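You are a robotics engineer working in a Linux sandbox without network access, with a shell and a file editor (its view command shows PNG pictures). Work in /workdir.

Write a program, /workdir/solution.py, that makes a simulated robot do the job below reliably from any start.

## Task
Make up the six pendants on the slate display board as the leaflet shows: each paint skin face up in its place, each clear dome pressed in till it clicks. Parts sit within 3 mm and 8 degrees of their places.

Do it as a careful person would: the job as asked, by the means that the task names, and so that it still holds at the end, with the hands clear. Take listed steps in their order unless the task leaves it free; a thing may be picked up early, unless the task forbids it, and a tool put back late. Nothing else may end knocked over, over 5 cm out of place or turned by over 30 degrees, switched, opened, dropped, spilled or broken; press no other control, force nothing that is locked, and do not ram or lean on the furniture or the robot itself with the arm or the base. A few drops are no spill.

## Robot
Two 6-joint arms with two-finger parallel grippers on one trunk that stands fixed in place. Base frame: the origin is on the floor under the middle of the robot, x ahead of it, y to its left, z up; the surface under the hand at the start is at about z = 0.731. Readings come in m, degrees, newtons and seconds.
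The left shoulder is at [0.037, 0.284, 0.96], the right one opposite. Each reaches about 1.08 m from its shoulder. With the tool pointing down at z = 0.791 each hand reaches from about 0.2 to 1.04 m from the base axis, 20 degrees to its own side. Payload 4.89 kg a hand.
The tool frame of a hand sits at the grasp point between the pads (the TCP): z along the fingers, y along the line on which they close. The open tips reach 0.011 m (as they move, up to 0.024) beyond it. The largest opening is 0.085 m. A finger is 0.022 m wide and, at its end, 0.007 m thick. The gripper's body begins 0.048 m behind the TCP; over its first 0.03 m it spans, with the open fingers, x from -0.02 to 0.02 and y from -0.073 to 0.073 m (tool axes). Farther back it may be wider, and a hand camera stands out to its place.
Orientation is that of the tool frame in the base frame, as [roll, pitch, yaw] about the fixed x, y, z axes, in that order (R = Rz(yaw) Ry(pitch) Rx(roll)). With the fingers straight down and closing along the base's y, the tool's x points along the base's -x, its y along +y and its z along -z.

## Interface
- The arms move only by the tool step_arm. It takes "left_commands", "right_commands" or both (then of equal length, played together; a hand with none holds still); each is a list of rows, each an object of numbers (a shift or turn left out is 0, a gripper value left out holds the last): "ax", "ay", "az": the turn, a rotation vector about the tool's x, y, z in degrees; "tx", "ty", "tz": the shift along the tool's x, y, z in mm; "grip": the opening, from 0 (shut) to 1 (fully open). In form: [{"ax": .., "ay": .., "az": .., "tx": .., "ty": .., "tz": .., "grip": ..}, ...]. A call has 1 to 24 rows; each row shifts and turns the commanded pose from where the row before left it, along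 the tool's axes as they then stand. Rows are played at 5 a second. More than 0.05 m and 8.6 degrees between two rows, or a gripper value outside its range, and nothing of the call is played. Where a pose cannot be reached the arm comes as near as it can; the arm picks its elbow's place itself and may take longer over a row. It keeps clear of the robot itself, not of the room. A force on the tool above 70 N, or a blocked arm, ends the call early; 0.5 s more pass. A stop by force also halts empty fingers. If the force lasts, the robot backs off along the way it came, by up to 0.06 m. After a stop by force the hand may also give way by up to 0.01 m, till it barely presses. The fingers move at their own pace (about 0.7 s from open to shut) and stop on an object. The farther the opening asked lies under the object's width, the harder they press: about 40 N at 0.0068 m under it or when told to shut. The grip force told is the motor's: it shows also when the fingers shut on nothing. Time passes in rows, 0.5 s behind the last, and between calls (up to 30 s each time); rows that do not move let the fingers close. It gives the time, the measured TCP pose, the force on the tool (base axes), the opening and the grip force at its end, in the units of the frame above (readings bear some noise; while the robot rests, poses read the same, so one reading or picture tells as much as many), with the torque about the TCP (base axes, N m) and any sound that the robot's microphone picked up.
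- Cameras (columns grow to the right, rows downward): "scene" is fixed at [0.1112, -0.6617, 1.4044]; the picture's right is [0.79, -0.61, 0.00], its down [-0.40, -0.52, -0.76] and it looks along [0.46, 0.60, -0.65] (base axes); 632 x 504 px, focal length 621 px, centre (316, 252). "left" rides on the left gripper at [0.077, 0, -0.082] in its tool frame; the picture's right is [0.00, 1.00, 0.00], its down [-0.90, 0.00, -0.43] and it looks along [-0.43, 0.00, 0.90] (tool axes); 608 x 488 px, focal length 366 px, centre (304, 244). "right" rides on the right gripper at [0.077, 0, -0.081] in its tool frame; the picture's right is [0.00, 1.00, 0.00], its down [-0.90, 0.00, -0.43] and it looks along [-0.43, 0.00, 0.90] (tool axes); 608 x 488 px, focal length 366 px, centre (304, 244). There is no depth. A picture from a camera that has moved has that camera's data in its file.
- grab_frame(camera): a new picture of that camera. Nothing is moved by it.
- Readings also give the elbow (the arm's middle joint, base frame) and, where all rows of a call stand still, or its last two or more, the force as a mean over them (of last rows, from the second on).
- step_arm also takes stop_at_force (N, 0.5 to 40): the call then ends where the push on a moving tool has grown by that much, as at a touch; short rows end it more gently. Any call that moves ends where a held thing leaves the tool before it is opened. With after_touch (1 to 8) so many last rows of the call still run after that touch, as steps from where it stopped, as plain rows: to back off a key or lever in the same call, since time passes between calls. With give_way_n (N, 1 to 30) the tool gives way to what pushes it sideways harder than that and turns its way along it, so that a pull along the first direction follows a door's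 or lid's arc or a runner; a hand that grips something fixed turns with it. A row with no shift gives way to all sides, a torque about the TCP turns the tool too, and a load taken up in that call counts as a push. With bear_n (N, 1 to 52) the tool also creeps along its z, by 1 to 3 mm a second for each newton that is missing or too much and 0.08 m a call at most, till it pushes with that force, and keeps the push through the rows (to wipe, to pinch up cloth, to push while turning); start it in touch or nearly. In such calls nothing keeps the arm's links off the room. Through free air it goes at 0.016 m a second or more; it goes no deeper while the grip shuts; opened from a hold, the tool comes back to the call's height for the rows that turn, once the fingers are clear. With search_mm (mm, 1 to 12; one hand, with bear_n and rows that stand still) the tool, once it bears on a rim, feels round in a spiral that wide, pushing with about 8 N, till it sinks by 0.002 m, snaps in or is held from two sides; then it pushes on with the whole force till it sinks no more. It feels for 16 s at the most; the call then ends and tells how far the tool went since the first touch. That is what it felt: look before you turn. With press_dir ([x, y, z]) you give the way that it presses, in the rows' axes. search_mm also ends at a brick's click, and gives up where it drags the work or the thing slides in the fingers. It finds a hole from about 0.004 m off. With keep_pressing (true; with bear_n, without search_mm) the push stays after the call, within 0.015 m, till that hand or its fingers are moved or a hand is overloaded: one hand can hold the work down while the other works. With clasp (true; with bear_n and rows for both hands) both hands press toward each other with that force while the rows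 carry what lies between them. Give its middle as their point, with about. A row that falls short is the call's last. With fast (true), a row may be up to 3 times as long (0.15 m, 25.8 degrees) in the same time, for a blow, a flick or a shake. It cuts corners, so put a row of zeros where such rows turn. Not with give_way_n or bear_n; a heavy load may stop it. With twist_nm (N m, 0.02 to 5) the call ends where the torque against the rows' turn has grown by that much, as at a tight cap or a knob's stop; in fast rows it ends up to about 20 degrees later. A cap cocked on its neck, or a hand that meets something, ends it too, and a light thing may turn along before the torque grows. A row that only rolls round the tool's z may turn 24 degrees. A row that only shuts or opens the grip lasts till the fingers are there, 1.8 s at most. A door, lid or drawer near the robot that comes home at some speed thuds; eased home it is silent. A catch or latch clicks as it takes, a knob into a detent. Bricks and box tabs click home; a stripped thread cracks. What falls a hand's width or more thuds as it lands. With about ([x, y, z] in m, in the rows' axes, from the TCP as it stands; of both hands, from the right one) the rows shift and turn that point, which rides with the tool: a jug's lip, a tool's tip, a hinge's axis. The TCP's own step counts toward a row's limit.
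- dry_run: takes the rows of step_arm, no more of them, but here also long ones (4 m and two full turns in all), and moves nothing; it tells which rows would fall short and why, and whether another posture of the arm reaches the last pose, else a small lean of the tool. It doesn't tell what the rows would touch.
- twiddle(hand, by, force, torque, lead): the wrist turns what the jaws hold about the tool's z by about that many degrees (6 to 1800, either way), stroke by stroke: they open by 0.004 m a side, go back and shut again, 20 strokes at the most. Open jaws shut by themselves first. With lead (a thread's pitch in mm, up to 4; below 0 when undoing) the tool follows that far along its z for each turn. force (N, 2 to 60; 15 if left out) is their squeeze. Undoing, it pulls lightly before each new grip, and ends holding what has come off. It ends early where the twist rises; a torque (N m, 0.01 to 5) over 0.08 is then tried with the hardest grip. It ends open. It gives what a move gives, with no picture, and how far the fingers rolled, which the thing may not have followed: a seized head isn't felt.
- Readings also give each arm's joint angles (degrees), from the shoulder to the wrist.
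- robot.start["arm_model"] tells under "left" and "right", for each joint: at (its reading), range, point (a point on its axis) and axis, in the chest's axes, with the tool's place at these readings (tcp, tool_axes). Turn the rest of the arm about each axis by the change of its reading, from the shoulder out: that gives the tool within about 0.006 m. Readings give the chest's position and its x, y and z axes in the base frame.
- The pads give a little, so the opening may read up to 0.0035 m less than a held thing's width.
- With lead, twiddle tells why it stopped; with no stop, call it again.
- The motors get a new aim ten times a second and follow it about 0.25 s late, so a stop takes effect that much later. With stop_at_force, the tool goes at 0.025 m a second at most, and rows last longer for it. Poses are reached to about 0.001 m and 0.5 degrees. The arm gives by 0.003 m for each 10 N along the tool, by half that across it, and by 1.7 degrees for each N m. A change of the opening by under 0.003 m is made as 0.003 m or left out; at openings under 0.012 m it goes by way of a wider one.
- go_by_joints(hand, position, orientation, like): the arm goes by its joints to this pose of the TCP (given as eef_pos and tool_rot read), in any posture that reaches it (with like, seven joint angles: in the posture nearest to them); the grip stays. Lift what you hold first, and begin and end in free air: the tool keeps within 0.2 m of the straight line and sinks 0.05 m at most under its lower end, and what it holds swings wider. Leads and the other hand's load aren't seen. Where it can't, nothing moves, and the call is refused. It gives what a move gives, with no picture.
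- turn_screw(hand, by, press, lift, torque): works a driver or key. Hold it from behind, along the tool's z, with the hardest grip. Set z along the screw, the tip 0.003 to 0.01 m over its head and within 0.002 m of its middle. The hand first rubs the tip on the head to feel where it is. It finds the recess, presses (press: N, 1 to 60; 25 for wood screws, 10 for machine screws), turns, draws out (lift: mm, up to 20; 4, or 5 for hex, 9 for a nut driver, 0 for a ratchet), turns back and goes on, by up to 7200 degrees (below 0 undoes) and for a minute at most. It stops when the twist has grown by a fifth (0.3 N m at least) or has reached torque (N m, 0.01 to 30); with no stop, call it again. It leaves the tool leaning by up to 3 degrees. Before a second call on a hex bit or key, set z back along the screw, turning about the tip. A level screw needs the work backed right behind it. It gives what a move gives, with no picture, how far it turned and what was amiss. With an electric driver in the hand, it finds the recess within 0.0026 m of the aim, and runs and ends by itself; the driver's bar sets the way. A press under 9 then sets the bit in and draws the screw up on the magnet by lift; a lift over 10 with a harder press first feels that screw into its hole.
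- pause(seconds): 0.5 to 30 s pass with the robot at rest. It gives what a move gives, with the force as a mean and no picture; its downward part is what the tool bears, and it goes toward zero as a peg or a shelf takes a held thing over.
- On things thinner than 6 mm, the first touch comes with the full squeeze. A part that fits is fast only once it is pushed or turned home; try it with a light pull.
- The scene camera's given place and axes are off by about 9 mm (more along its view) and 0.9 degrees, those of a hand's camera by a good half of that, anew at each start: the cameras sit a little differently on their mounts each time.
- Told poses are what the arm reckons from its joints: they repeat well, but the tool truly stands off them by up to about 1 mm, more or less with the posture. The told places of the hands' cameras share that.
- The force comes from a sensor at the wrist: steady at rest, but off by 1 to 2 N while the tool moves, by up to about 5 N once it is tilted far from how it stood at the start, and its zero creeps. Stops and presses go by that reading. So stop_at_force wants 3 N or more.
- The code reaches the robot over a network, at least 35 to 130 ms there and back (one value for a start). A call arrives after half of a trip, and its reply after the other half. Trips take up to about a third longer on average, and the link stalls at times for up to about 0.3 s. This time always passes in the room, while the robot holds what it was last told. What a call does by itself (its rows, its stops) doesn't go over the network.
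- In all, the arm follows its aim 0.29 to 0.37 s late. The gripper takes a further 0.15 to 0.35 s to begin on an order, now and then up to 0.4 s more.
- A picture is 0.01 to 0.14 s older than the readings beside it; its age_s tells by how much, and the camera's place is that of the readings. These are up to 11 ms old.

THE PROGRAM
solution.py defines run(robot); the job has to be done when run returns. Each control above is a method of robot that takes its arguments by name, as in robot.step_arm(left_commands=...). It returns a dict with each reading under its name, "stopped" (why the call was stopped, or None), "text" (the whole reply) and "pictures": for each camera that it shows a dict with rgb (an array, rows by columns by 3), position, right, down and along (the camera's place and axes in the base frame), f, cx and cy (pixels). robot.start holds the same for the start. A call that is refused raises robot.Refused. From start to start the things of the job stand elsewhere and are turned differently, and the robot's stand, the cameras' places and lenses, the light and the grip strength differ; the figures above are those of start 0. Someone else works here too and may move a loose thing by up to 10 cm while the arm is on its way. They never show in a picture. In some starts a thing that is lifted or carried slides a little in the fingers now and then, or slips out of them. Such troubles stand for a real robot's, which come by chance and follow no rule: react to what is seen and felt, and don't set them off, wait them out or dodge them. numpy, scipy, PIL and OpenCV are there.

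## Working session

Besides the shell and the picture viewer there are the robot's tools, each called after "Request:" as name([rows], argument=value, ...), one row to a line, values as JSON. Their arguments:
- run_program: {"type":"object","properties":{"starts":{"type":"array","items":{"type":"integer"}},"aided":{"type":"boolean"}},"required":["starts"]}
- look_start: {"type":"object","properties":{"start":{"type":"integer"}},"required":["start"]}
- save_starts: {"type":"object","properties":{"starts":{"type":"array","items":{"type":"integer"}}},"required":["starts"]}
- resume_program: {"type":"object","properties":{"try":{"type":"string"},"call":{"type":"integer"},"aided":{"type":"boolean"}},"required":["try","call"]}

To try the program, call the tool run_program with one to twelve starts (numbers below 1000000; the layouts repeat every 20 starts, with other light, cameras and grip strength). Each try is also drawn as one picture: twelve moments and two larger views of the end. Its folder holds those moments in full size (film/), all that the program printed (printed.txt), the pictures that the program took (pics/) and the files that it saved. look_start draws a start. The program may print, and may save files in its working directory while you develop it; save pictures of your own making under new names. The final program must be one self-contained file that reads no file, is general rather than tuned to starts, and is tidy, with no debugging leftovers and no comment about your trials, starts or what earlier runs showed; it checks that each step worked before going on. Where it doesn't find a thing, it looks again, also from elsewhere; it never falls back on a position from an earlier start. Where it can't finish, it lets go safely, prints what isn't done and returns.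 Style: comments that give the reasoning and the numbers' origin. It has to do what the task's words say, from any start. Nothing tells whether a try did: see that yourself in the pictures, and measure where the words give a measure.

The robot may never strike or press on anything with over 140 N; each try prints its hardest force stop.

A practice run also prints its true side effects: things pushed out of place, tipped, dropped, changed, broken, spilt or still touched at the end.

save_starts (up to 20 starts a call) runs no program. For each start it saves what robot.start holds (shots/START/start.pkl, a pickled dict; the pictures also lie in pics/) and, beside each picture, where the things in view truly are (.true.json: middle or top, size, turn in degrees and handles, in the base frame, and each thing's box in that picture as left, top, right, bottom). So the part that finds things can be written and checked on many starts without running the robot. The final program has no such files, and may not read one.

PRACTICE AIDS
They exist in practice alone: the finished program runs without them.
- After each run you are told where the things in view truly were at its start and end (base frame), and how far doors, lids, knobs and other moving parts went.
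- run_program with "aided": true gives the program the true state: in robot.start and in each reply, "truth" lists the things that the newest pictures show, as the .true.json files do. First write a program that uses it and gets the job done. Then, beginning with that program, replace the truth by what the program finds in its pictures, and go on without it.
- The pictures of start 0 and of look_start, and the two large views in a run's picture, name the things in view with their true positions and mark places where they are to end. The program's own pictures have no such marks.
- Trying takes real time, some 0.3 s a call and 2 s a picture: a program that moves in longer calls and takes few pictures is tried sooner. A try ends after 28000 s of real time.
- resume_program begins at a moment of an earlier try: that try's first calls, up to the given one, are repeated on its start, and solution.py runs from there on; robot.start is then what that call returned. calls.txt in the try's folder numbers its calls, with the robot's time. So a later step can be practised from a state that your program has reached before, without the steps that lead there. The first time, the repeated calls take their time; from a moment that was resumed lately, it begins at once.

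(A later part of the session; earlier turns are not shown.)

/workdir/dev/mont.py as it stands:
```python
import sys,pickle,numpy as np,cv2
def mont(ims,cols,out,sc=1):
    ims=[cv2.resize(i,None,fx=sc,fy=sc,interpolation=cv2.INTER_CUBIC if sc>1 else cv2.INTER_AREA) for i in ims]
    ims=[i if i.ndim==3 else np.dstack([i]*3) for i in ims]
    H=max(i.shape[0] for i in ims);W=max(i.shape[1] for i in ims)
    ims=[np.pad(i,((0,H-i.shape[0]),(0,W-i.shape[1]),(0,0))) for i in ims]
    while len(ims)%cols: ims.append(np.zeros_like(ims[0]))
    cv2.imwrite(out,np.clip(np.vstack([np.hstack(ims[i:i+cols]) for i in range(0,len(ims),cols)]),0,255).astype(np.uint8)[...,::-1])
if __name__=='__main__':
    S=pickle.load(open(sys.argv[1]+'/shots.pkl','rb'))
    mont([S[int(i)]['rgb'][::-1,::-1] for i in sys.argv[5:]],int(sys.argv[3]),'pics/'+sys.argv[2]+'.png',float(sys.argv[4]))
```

View /workdir/pics/leaf.png

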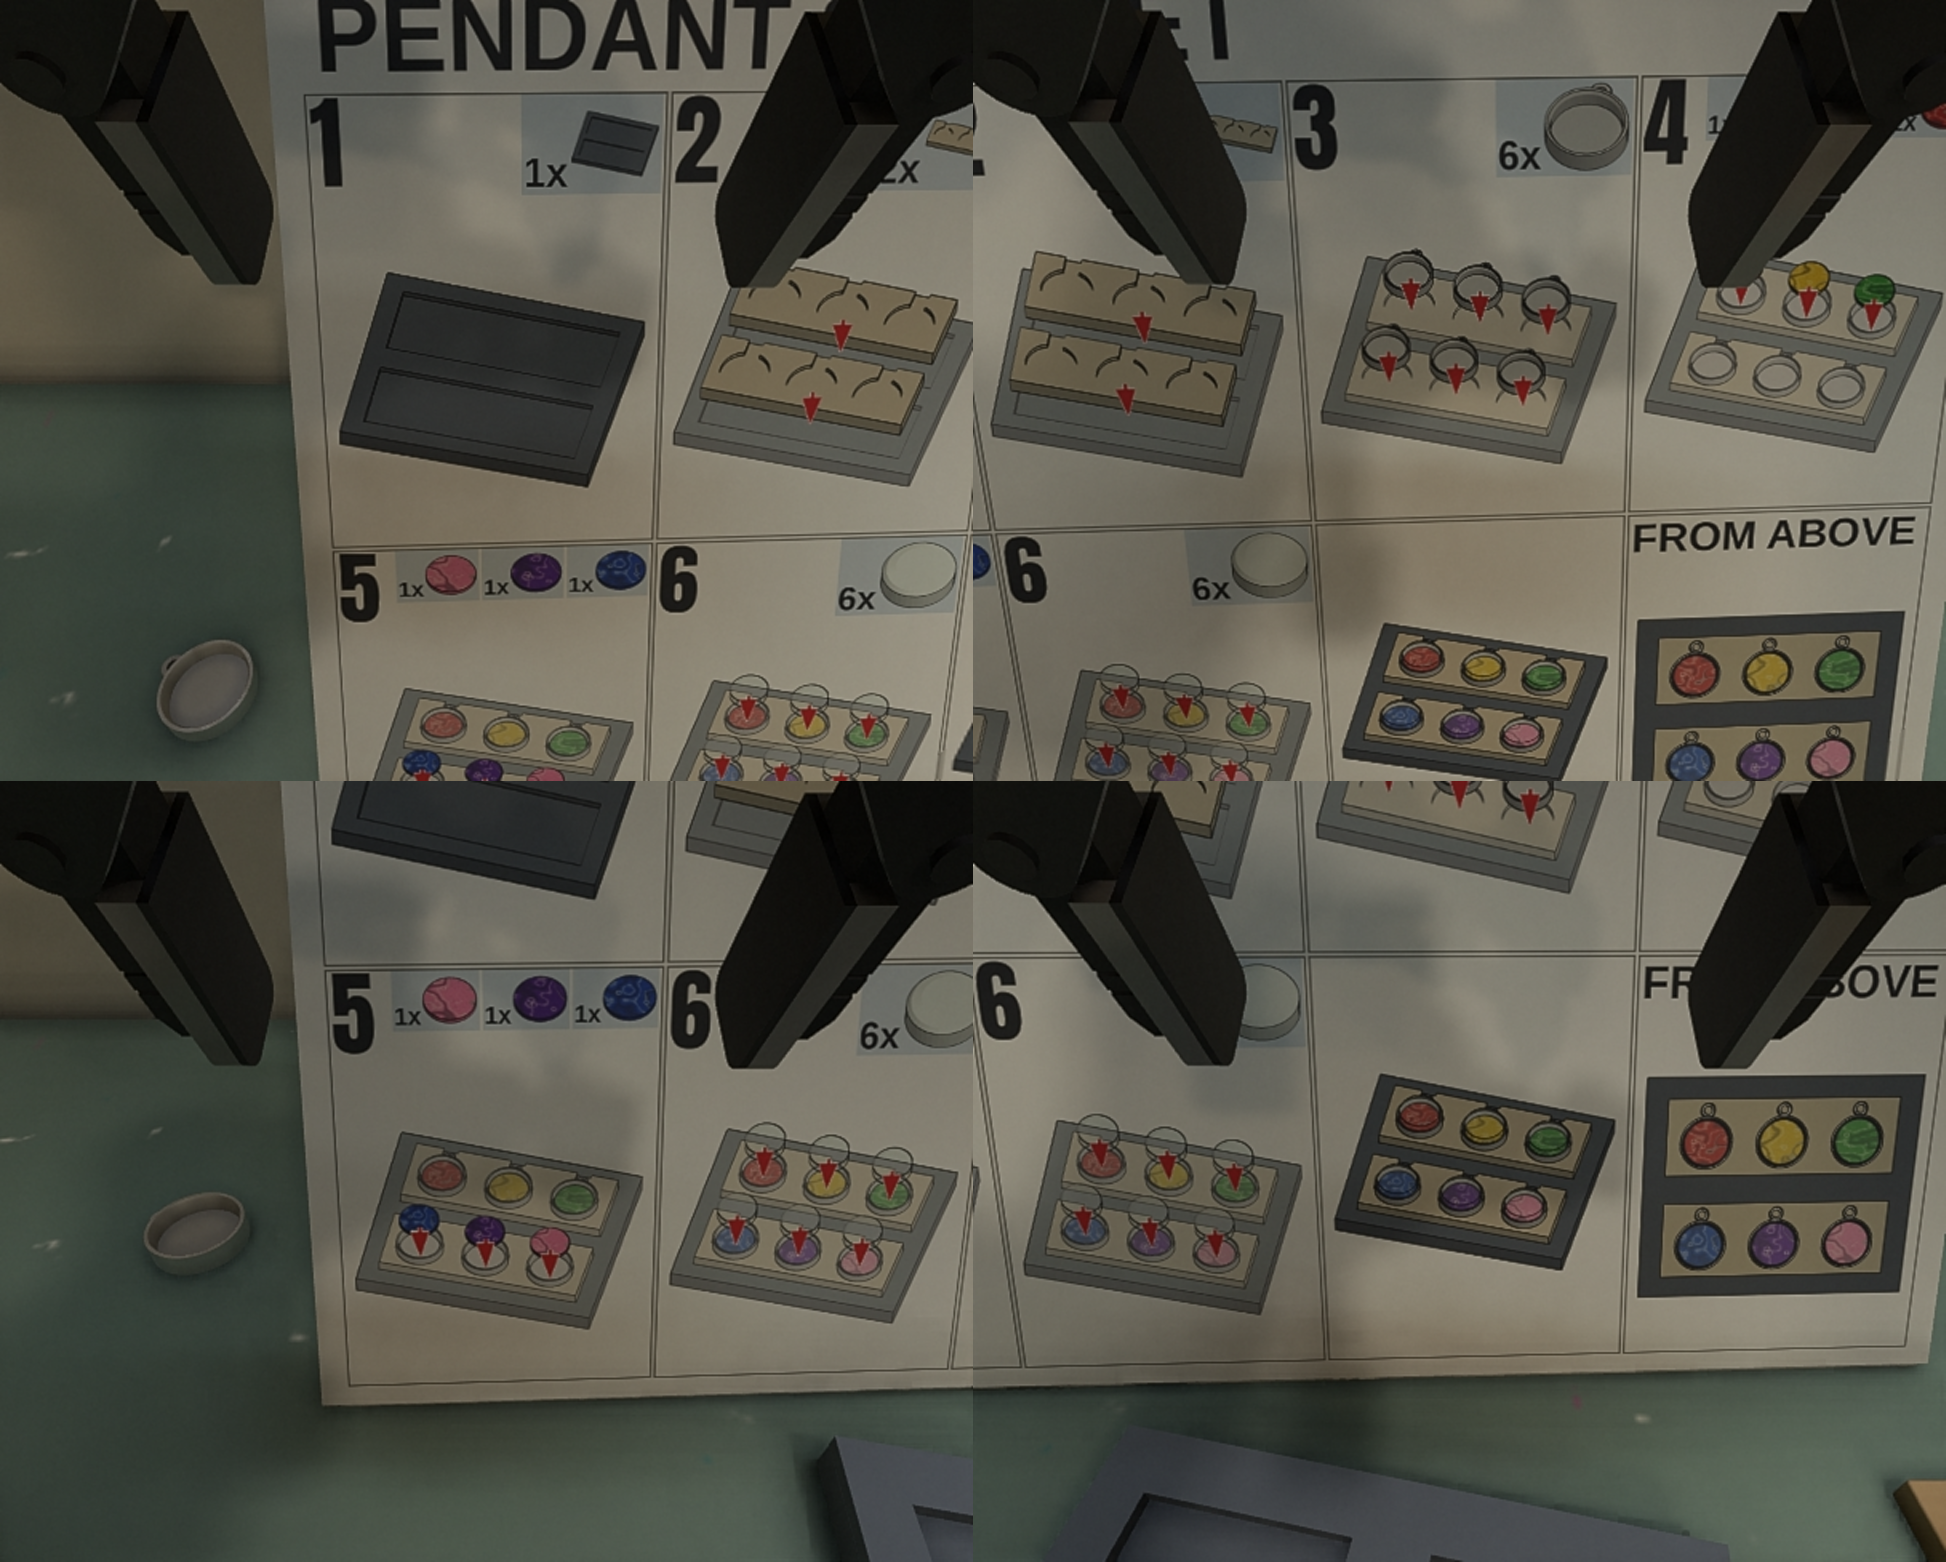

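View /workdir/pics/board.png

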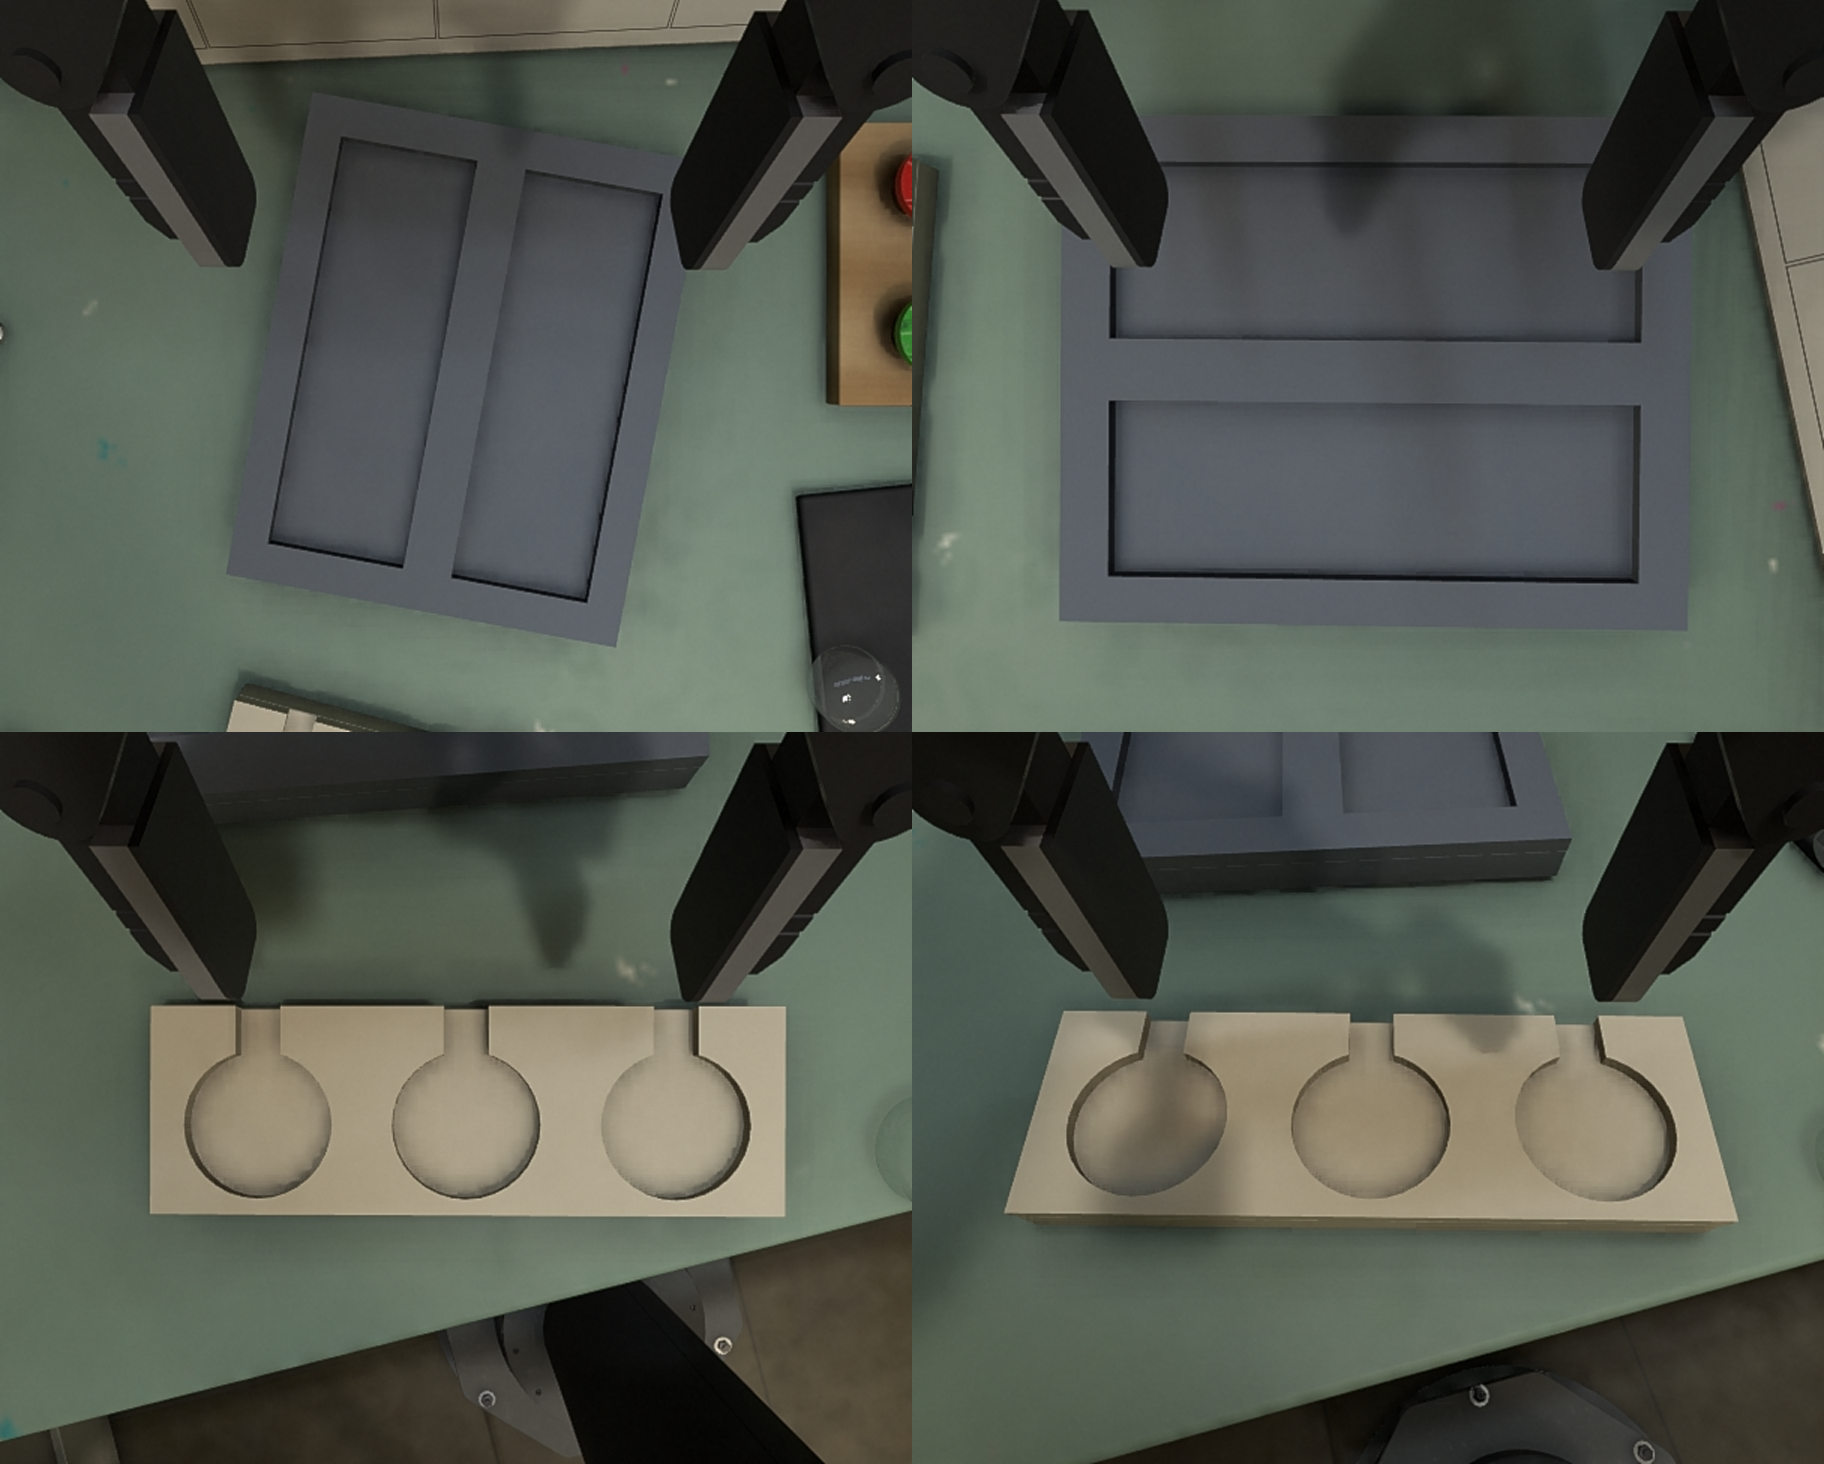

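View /workdir/pics/parts.png

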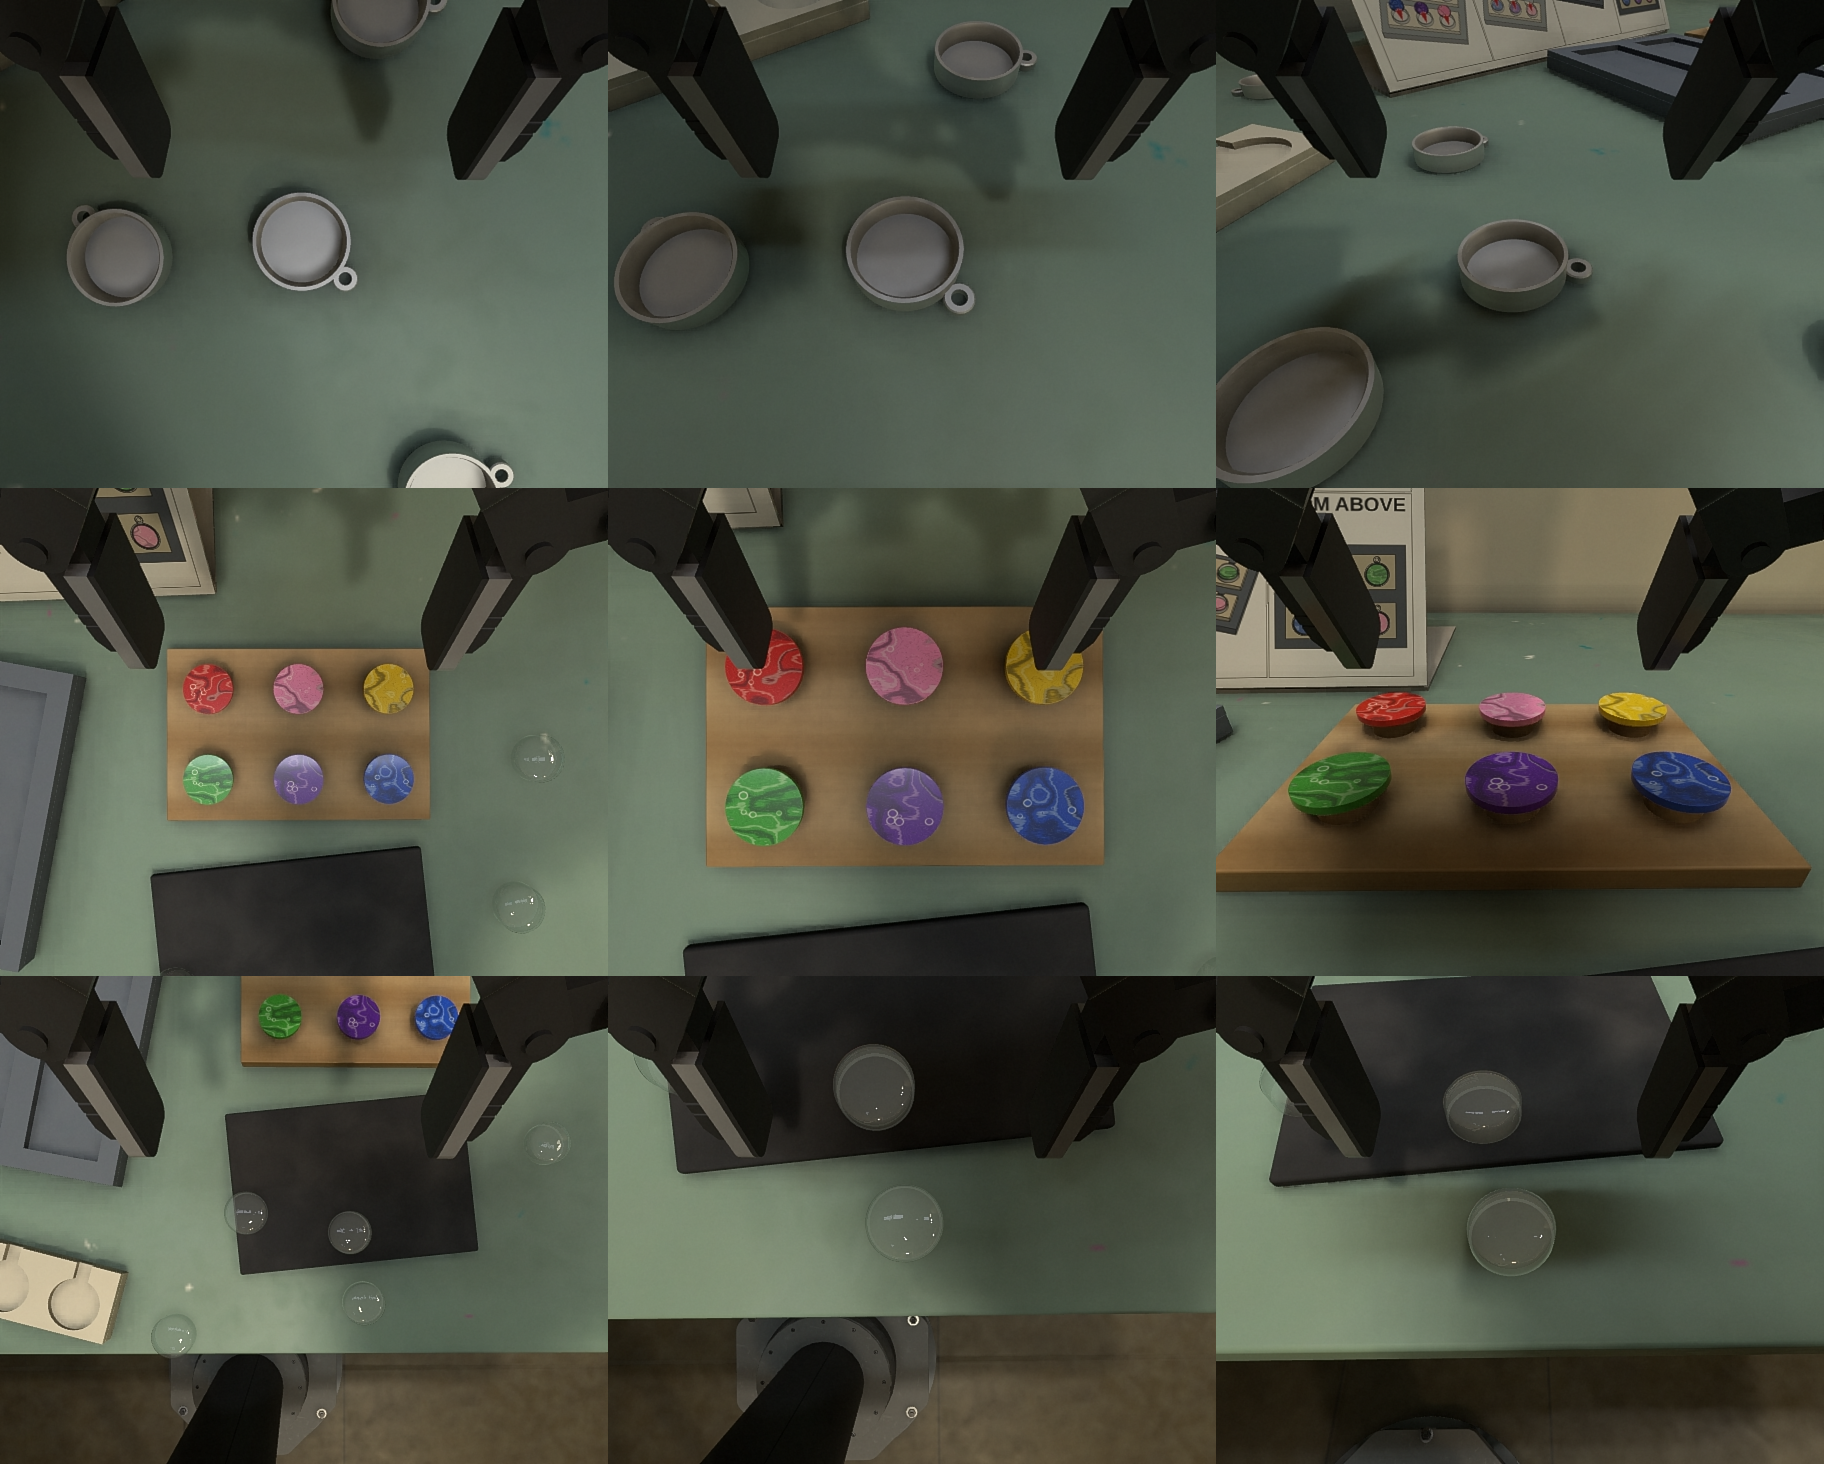

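View /workdir/runs/003_start0/film.png

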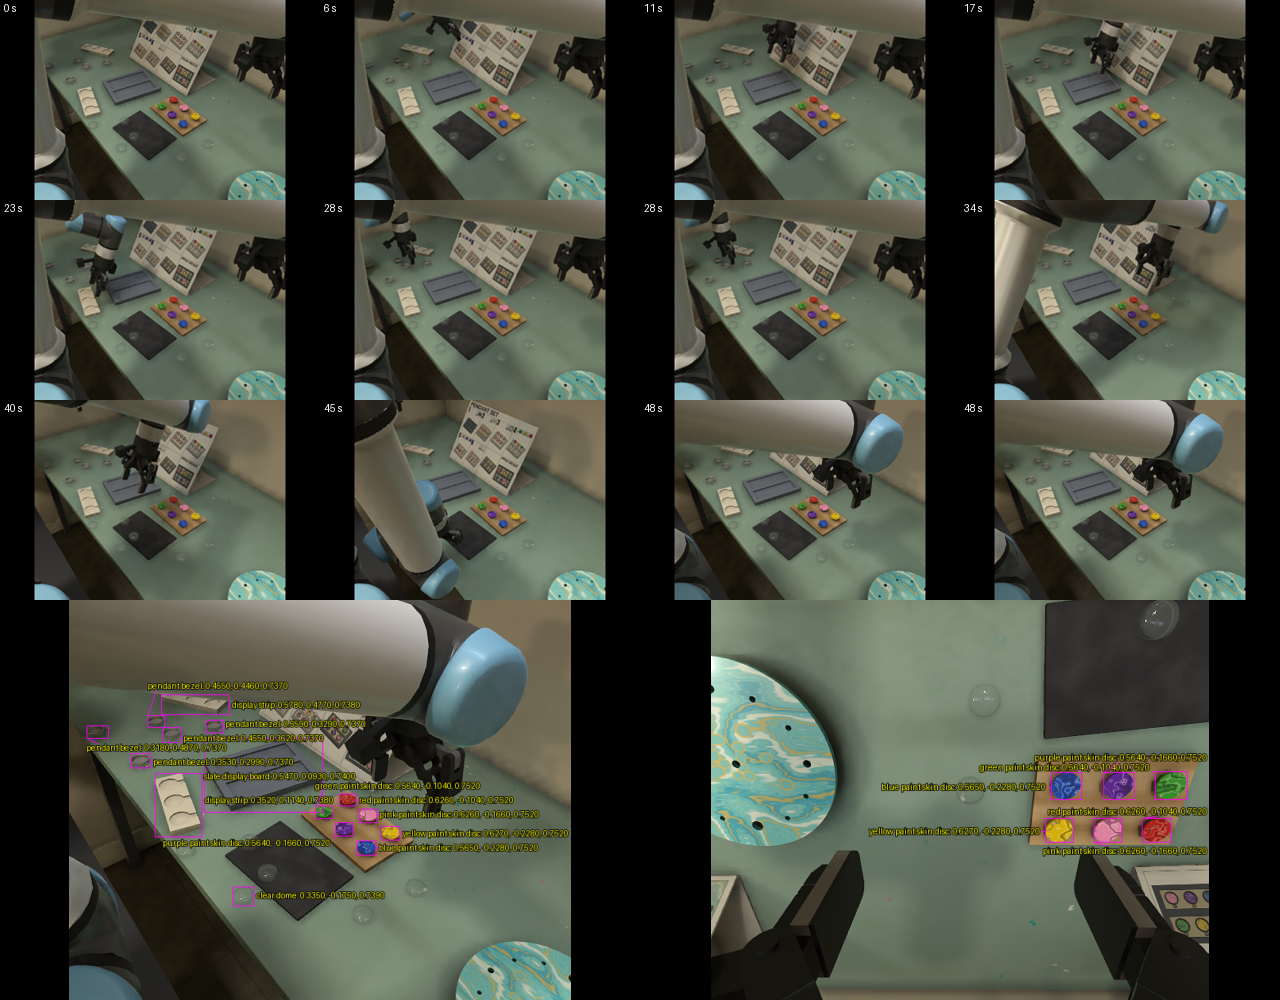

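```bash
cd /workdir; cat > dev/c1.py <<'E'
import pickle,numpy as np
from scipy.spatial.transform import Rotation as Rot
np.set_printoptions(precision=5,suppress=True,linewidth=160)
S=pickle.load(open('runs/003_start0/shots.pkl','rb'))
print({k:v for k,v in S[5].items() if k not in('rgb','truth')})
for s in S[:21]:
    p,R=s['tcp']; C=np.array([s['right'],s['down'],s['along']]).T
    print(s['hand'],R.T@(s['position']-p),Rot.from_matrix(R.T@C).as_euler('zyx',degrees=True),s['age_s'],s['f'],s['rgb'].shape)
print([t for t in S[17]['truth'] if 'dome' in t['name']])
for i in range(20):
    d=pickle.load(open(f'shots/{i}/start.pkl','rb'))
    o=[]
    for h in('left','right'):
        s=d['pictures'][h];p=np.array(d[h+'_eef_pos']);R=Rot.from_euler('xyz',d[h+'_tool_rot'],degrees=True).as_matrix()
        C=np.array([s['right'],s['down'],s['along']]).T
        o+=[R.T@(s['position']-p),Rot.from_matrix(R.T@C).as_euler('zyx',degrees=True).round(1),s['f'],s['rgb'].shape[:2]]
    print(i,*o)
E
python3 dev/c1.py
```

```text
{'position': array([0.5466, 0.0908, 0.9911]), 'right': array([-0.0009,  1.    ,  0.0021]), 'down': array([ 1.    ,  0.0009, -0.0022]), 'along': array([-0.0022,  0.0021, -1.    ]), 'f': 366.3, 'cx': 304.0, 'cy': 244.0, 'age_s': 0.022, 'name': 'board', 'hand': 'left', 'tcp': (array([0.5806, 0.0936, 0.883 ]), array([[-0.90183, -0.00024, -0.43209],
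       [-0.00157,  1.     ,  0.00274],
       [ 0.43209,  0.00315, -0.90183]])), 'width': 0.0853, 'q': [16.7, 35.4, 0.0, 79.3, 89.9, 83.0, 15.2]}
left [ 0.07773 -0.00226 -0.08253] [ 89.91661 -25.57798  -0.01732] 0.032 366.3 (488, 608, 3)
left [ 0.07793 -0.00194 -0.08211] [ 89.91536 -25.59775  -0.01578] 0.041 366.3 (488, 608, 3)
left [ 0.07778 -0.0021  -0.08256] [ 89.88792 -25.57308   0.01332] 0.027 366.3 (488, 608, 3)
left [ 0.07774 -0.00191 -0.08232] [ 89.95462 -25.5592    0.12803] 0.037 366.3 (488, 608, 3)
left [ 0.07781 -0.00204 -0.08259] [ 89.83138 -25.52266   0.0179 ] 0.045 366.3 (488, 608, 3)
left [ 0.07738 -0.00245 -0.0828 ] [ 89.9909  -25.47405   0.06654] 0.022 366.3 (488, 608, 3)
left [ 0.07784 -0.00246 -0.08292] [ 89.99669 -25.39935   0.11519] 0.043 366.3 (488, 608, 3)
left [ 0.07804 -0.0025  -0.08257] [ 89.89192 -25.562     0.06882] 0.022 366.3 (488, 608, 3)
left [ 0.07792 -0.00242 -0.08269] [ 89.84746 -25.5742   -0.14885] 0.03 366.3 (488, 608, 3)
left [ 0.07814 -0.00227 -0.08292] [ 90.02593 -25.5146    0.10476] 0.018 366.3 (488, 608, 3)
left [ 0.07846 -0.00199 -0.08286] [ 89.92534 -25.52374  -0.00762] 0.027 366.3 (488, 608, 3)
left [ 0.07781 -0.00216 -0.08254] [ 89.97888 -25.55442   0.0111 ] 0.037 366.3 (488, 608, 3)
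left [ 0.07786 -0.00217 -0.08255] [ 89.92538 -25.52323   0.10497] 0.013 366.3 (488, 608, 3)
left [ 0.0779  -0.00262 -0.08252] [ 89.87386 -25.63995  -0.13543] 0.04 366.3 (488, 608, 3)
right [ 0.07516 -0.00064 -0.08142] [ 90.00185 -25.55986   0.03807] 0.043 366.3 (488, 608, 3)
right [ 0.07566 -0.00096 -0.08107] [ 89.97912 -25.55997   0.07928] 0.019 366.3 (488, 608, 3)
right [ 0.07563 -0.00034 -0.08101] [ 89.85217 -25.55604  -0.03803] 0.029 366.3 (488, 608, 3)
right [ 0.07518 -0.00047 -0.0816 ] [ 90.01186 -25.5058    0.08267] 0.039 366.3 (488, 608, 3)
right [ 0.07549 -0.00051 -0.08129] [ 89.97761 -25.5883    0.12362] 0.015 366.3 (488, 608, 3)
right [ 0.07561 -0.0006  -0.08166] [ 89.91517 -25.56072   0.05954] 0.024 366.3 (488, 608, 3)
right [ 0.07574 -0.00052 -0.08139] [ 89.91161 -25.4789    0.0757 ] 0.044 366.3 (488, 608, 3)
[{'name': 'clear dome', 'centre': [0.335, -0.175, 0.739], 'size': [0.035, 0.035, 0.015], 'yaw': 94.0, 'tilt': 0, 'foot_top_z': [0.731, 0.746]}]
0 [ 0.0777 -0.0022 -0.0828] [ 89.9 -25.6   0. ] 366.3 (488, 608) [ 0.07556 -0.00063 -0.08123] [ 89.9 -25.5   0. ] 366.3 (488, 608)
1 [ 0.0777 -0.0023 -0.0826] [ 90.  -25.4   0. ] 366.3 (488, 608) [ 0.0754 -0.0006 -0.0815] [ 90.  -25.5   0. ] 366.3 (488, 608)
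2 [ 0.07794 -0.0023  -0.08266] [ 90.  -25.5  -0.2] 366.3 (488, 608) [ 0.0757 -0.0006 -0.0813] [ 90.1 -25.5  -0.1] 366.3 (488, 608)
3 [ 0.07776 -0.0022  -0.08284] [ 90.  -25.4  -0. ] 366.3 (488, 608) [ 0.0756 -0.0006 -0.0811] [ 90.1 -25.5  -0. ] 366.3 (488, 608)
4 [ 0.0782 -0.0024 -0.083 ] [ 89.9 -25.5  -0. ] 366.3 (488, 608) [ 0.07564 -0.0007  -0.08127] [ 89.9 -25.4  -0.1] 366.3 (488, 608)
5 [ 0.0777 -0.0024 -0.0829] [ 89.8 -25.6  -0.1] 366.3 (488, 608) [ 0.0758 -0.0008 -0.0812] [ 89.9 -25.6  -0.1] 366.3 (488, 608)
6 [ 0.0779  -0.00216 -0.0824 ] [ 89.9 -25.6  -0.1] 366.3 (488, 608) [ 0.0756 -0.0007 -0.0814] [ 89.9 -25.5  -0.2] 366.3 (488, 608)
7 [ 0.0778 -0.002  -0.0824] [ 90.  -25.6   0. ] 366.3 (488, 608) [ 0.0755 -0.0008 -0.0816] [ 90.  -25.6  -0. ] 366.3 (488, 608)
8 [ 0.0778 -0.0021 -0.0826] [ 90.  -25.4   0. ] 366.3 (488, 608) [ 0.076  -0.0009 -0.0812] [ 90.  -25.4   0. ] 366.3 (488, 608)
9 [ 0.0778 -0.0021 -0.0831] [ 90.  -25.5   0.1] 366.3 (488, 608) [ 0.0755 -0.0004 -0.0817] [ 90.  -25.5   0. ] 366.3 (488, 608)
10 [ 0.07796 -0.00216 -0.08264] [ 90.1 -25.4   0.1] 366.3 (488, 608) [ 0.0756 -0.0006 -0.0815] [ 90.  -25.4   0. ] 366.3 (488, 608)
11 [ 0.0777 -0.0023 -0.0827] [ 90.  -25.4  -0. ] 366.3 (488, 608) [ 0.0755 -0.0006 -0.0813] [ 90.  -25.4  -0. ] 366.3 (488, 608)
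12 [ 0.0743 -0.0019 -0.0752] [ 90.  -25.5   0. ] 366.3 (488, 608) [ 0.0755  -0.00073 -0.0813 ] [ 90.  -25.4  -0. ] 366.3 (488, 608)
13 [ 0.0779 -0.0021 -0.0825] [ 90.1 -25.5  -0. ] 366.3 (488, 608) [ 0.0757 -0.0008 -0.0814] [ 90.1 -25.5  -0. ] 366.3 (488, 608)
14 [ 0.0777 -0.002  -0.0819] [ 90.  -25.4   0. ] 366.3 (488, 608) [ 0.0756 -0.001  -0.0813] [ 89.9 -25.4   0. ] 366.3 (488, 608)
15 [ 0.0776  -0.00194 -0.0826 ] [ 90.  -25.4   0. ] 366.3 (488, 608) [ 0.0755  -0.00043 -0.0812 ] [ 90.  -25.5   0. ] 366.3 (488, 608)
16 [ 0.078  -0.0021 -0.0826] [ 90.  -25.5   0.1] 366.3 (488, 608) [ 0.0754 -0.0009 -0.0813] [ 90.  -25.5   0. ] 366.3 (488, 608)
17 [ 0.0777 -0.002  -0.0825] [ 90.1 -25.4   0. ] 366.3 (488, 608) [ 0.07546 -0.0007  -0.08113] [ 90.1 -25.4  -0. ] 366.3 (488, 608)
18 [ 0.078  -0.0023 -0.0829] [ 90.  -25.5   0. ] 366.3 (488, 608) [ 0.07556 -0.0007  -0.08153] [ 90.1 -25.5   0. ] 366.3 (488, 608)
19 [ 0.078   -0.00214 -0.0827 ] [ 90.  -25.5  -0.1] 366.3 (488, 608) [ 0.0756 -0.0004 -0.0814] [ 90.  -25.5  -0. ] 366.3 (488, 608)
```

```bash
cd /workdir; cat > dev/m1.py <<'E'
import pickle,numpy as np,cv2,sys
sys.path.insert(0,'dev')
from mont import mont
from scipy.spatial.transform import Rotation as Rot
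from scipy.ndimage import map_coordinates
from scipy.optimize import least_squares
np.set_printoptions(precision=3,suppress=True,linewidth=160)
S=pickle.load(open('runs/003_start0/shots.pkl','rb'))
def crop(i,x,y,r=40): 
    im=S[i]['rgb'][::-1,::-1][y-r:y+r,x-r:x+r].astype(float)
    return cv2.resize(im*240/np.percentile(im,99.5),(480,480),interpolation=cv2.INTER_NEAREST)
mont([crop(6,135,385),crop(6,490,250),crop(9,310,215,50),crop(10,100,260,70),crop(11,305,245,60),crop(12,300,260,70),crop(13,300,265,75),crop(12,75,270,75),crop(18,296,247,50),crop(18,266,110,50),crop(19,295,256,55),crop(19,266,131,50)],4,'pics/z.png')
mont([S[20]['rgb'][::-1,::-1]*1.6,S[13]['rgb'][::-1,::-1]*1.6],2,'pics/z2.png',1.5)
E
python3 dev/m1.py
```

```text
(no output)
```

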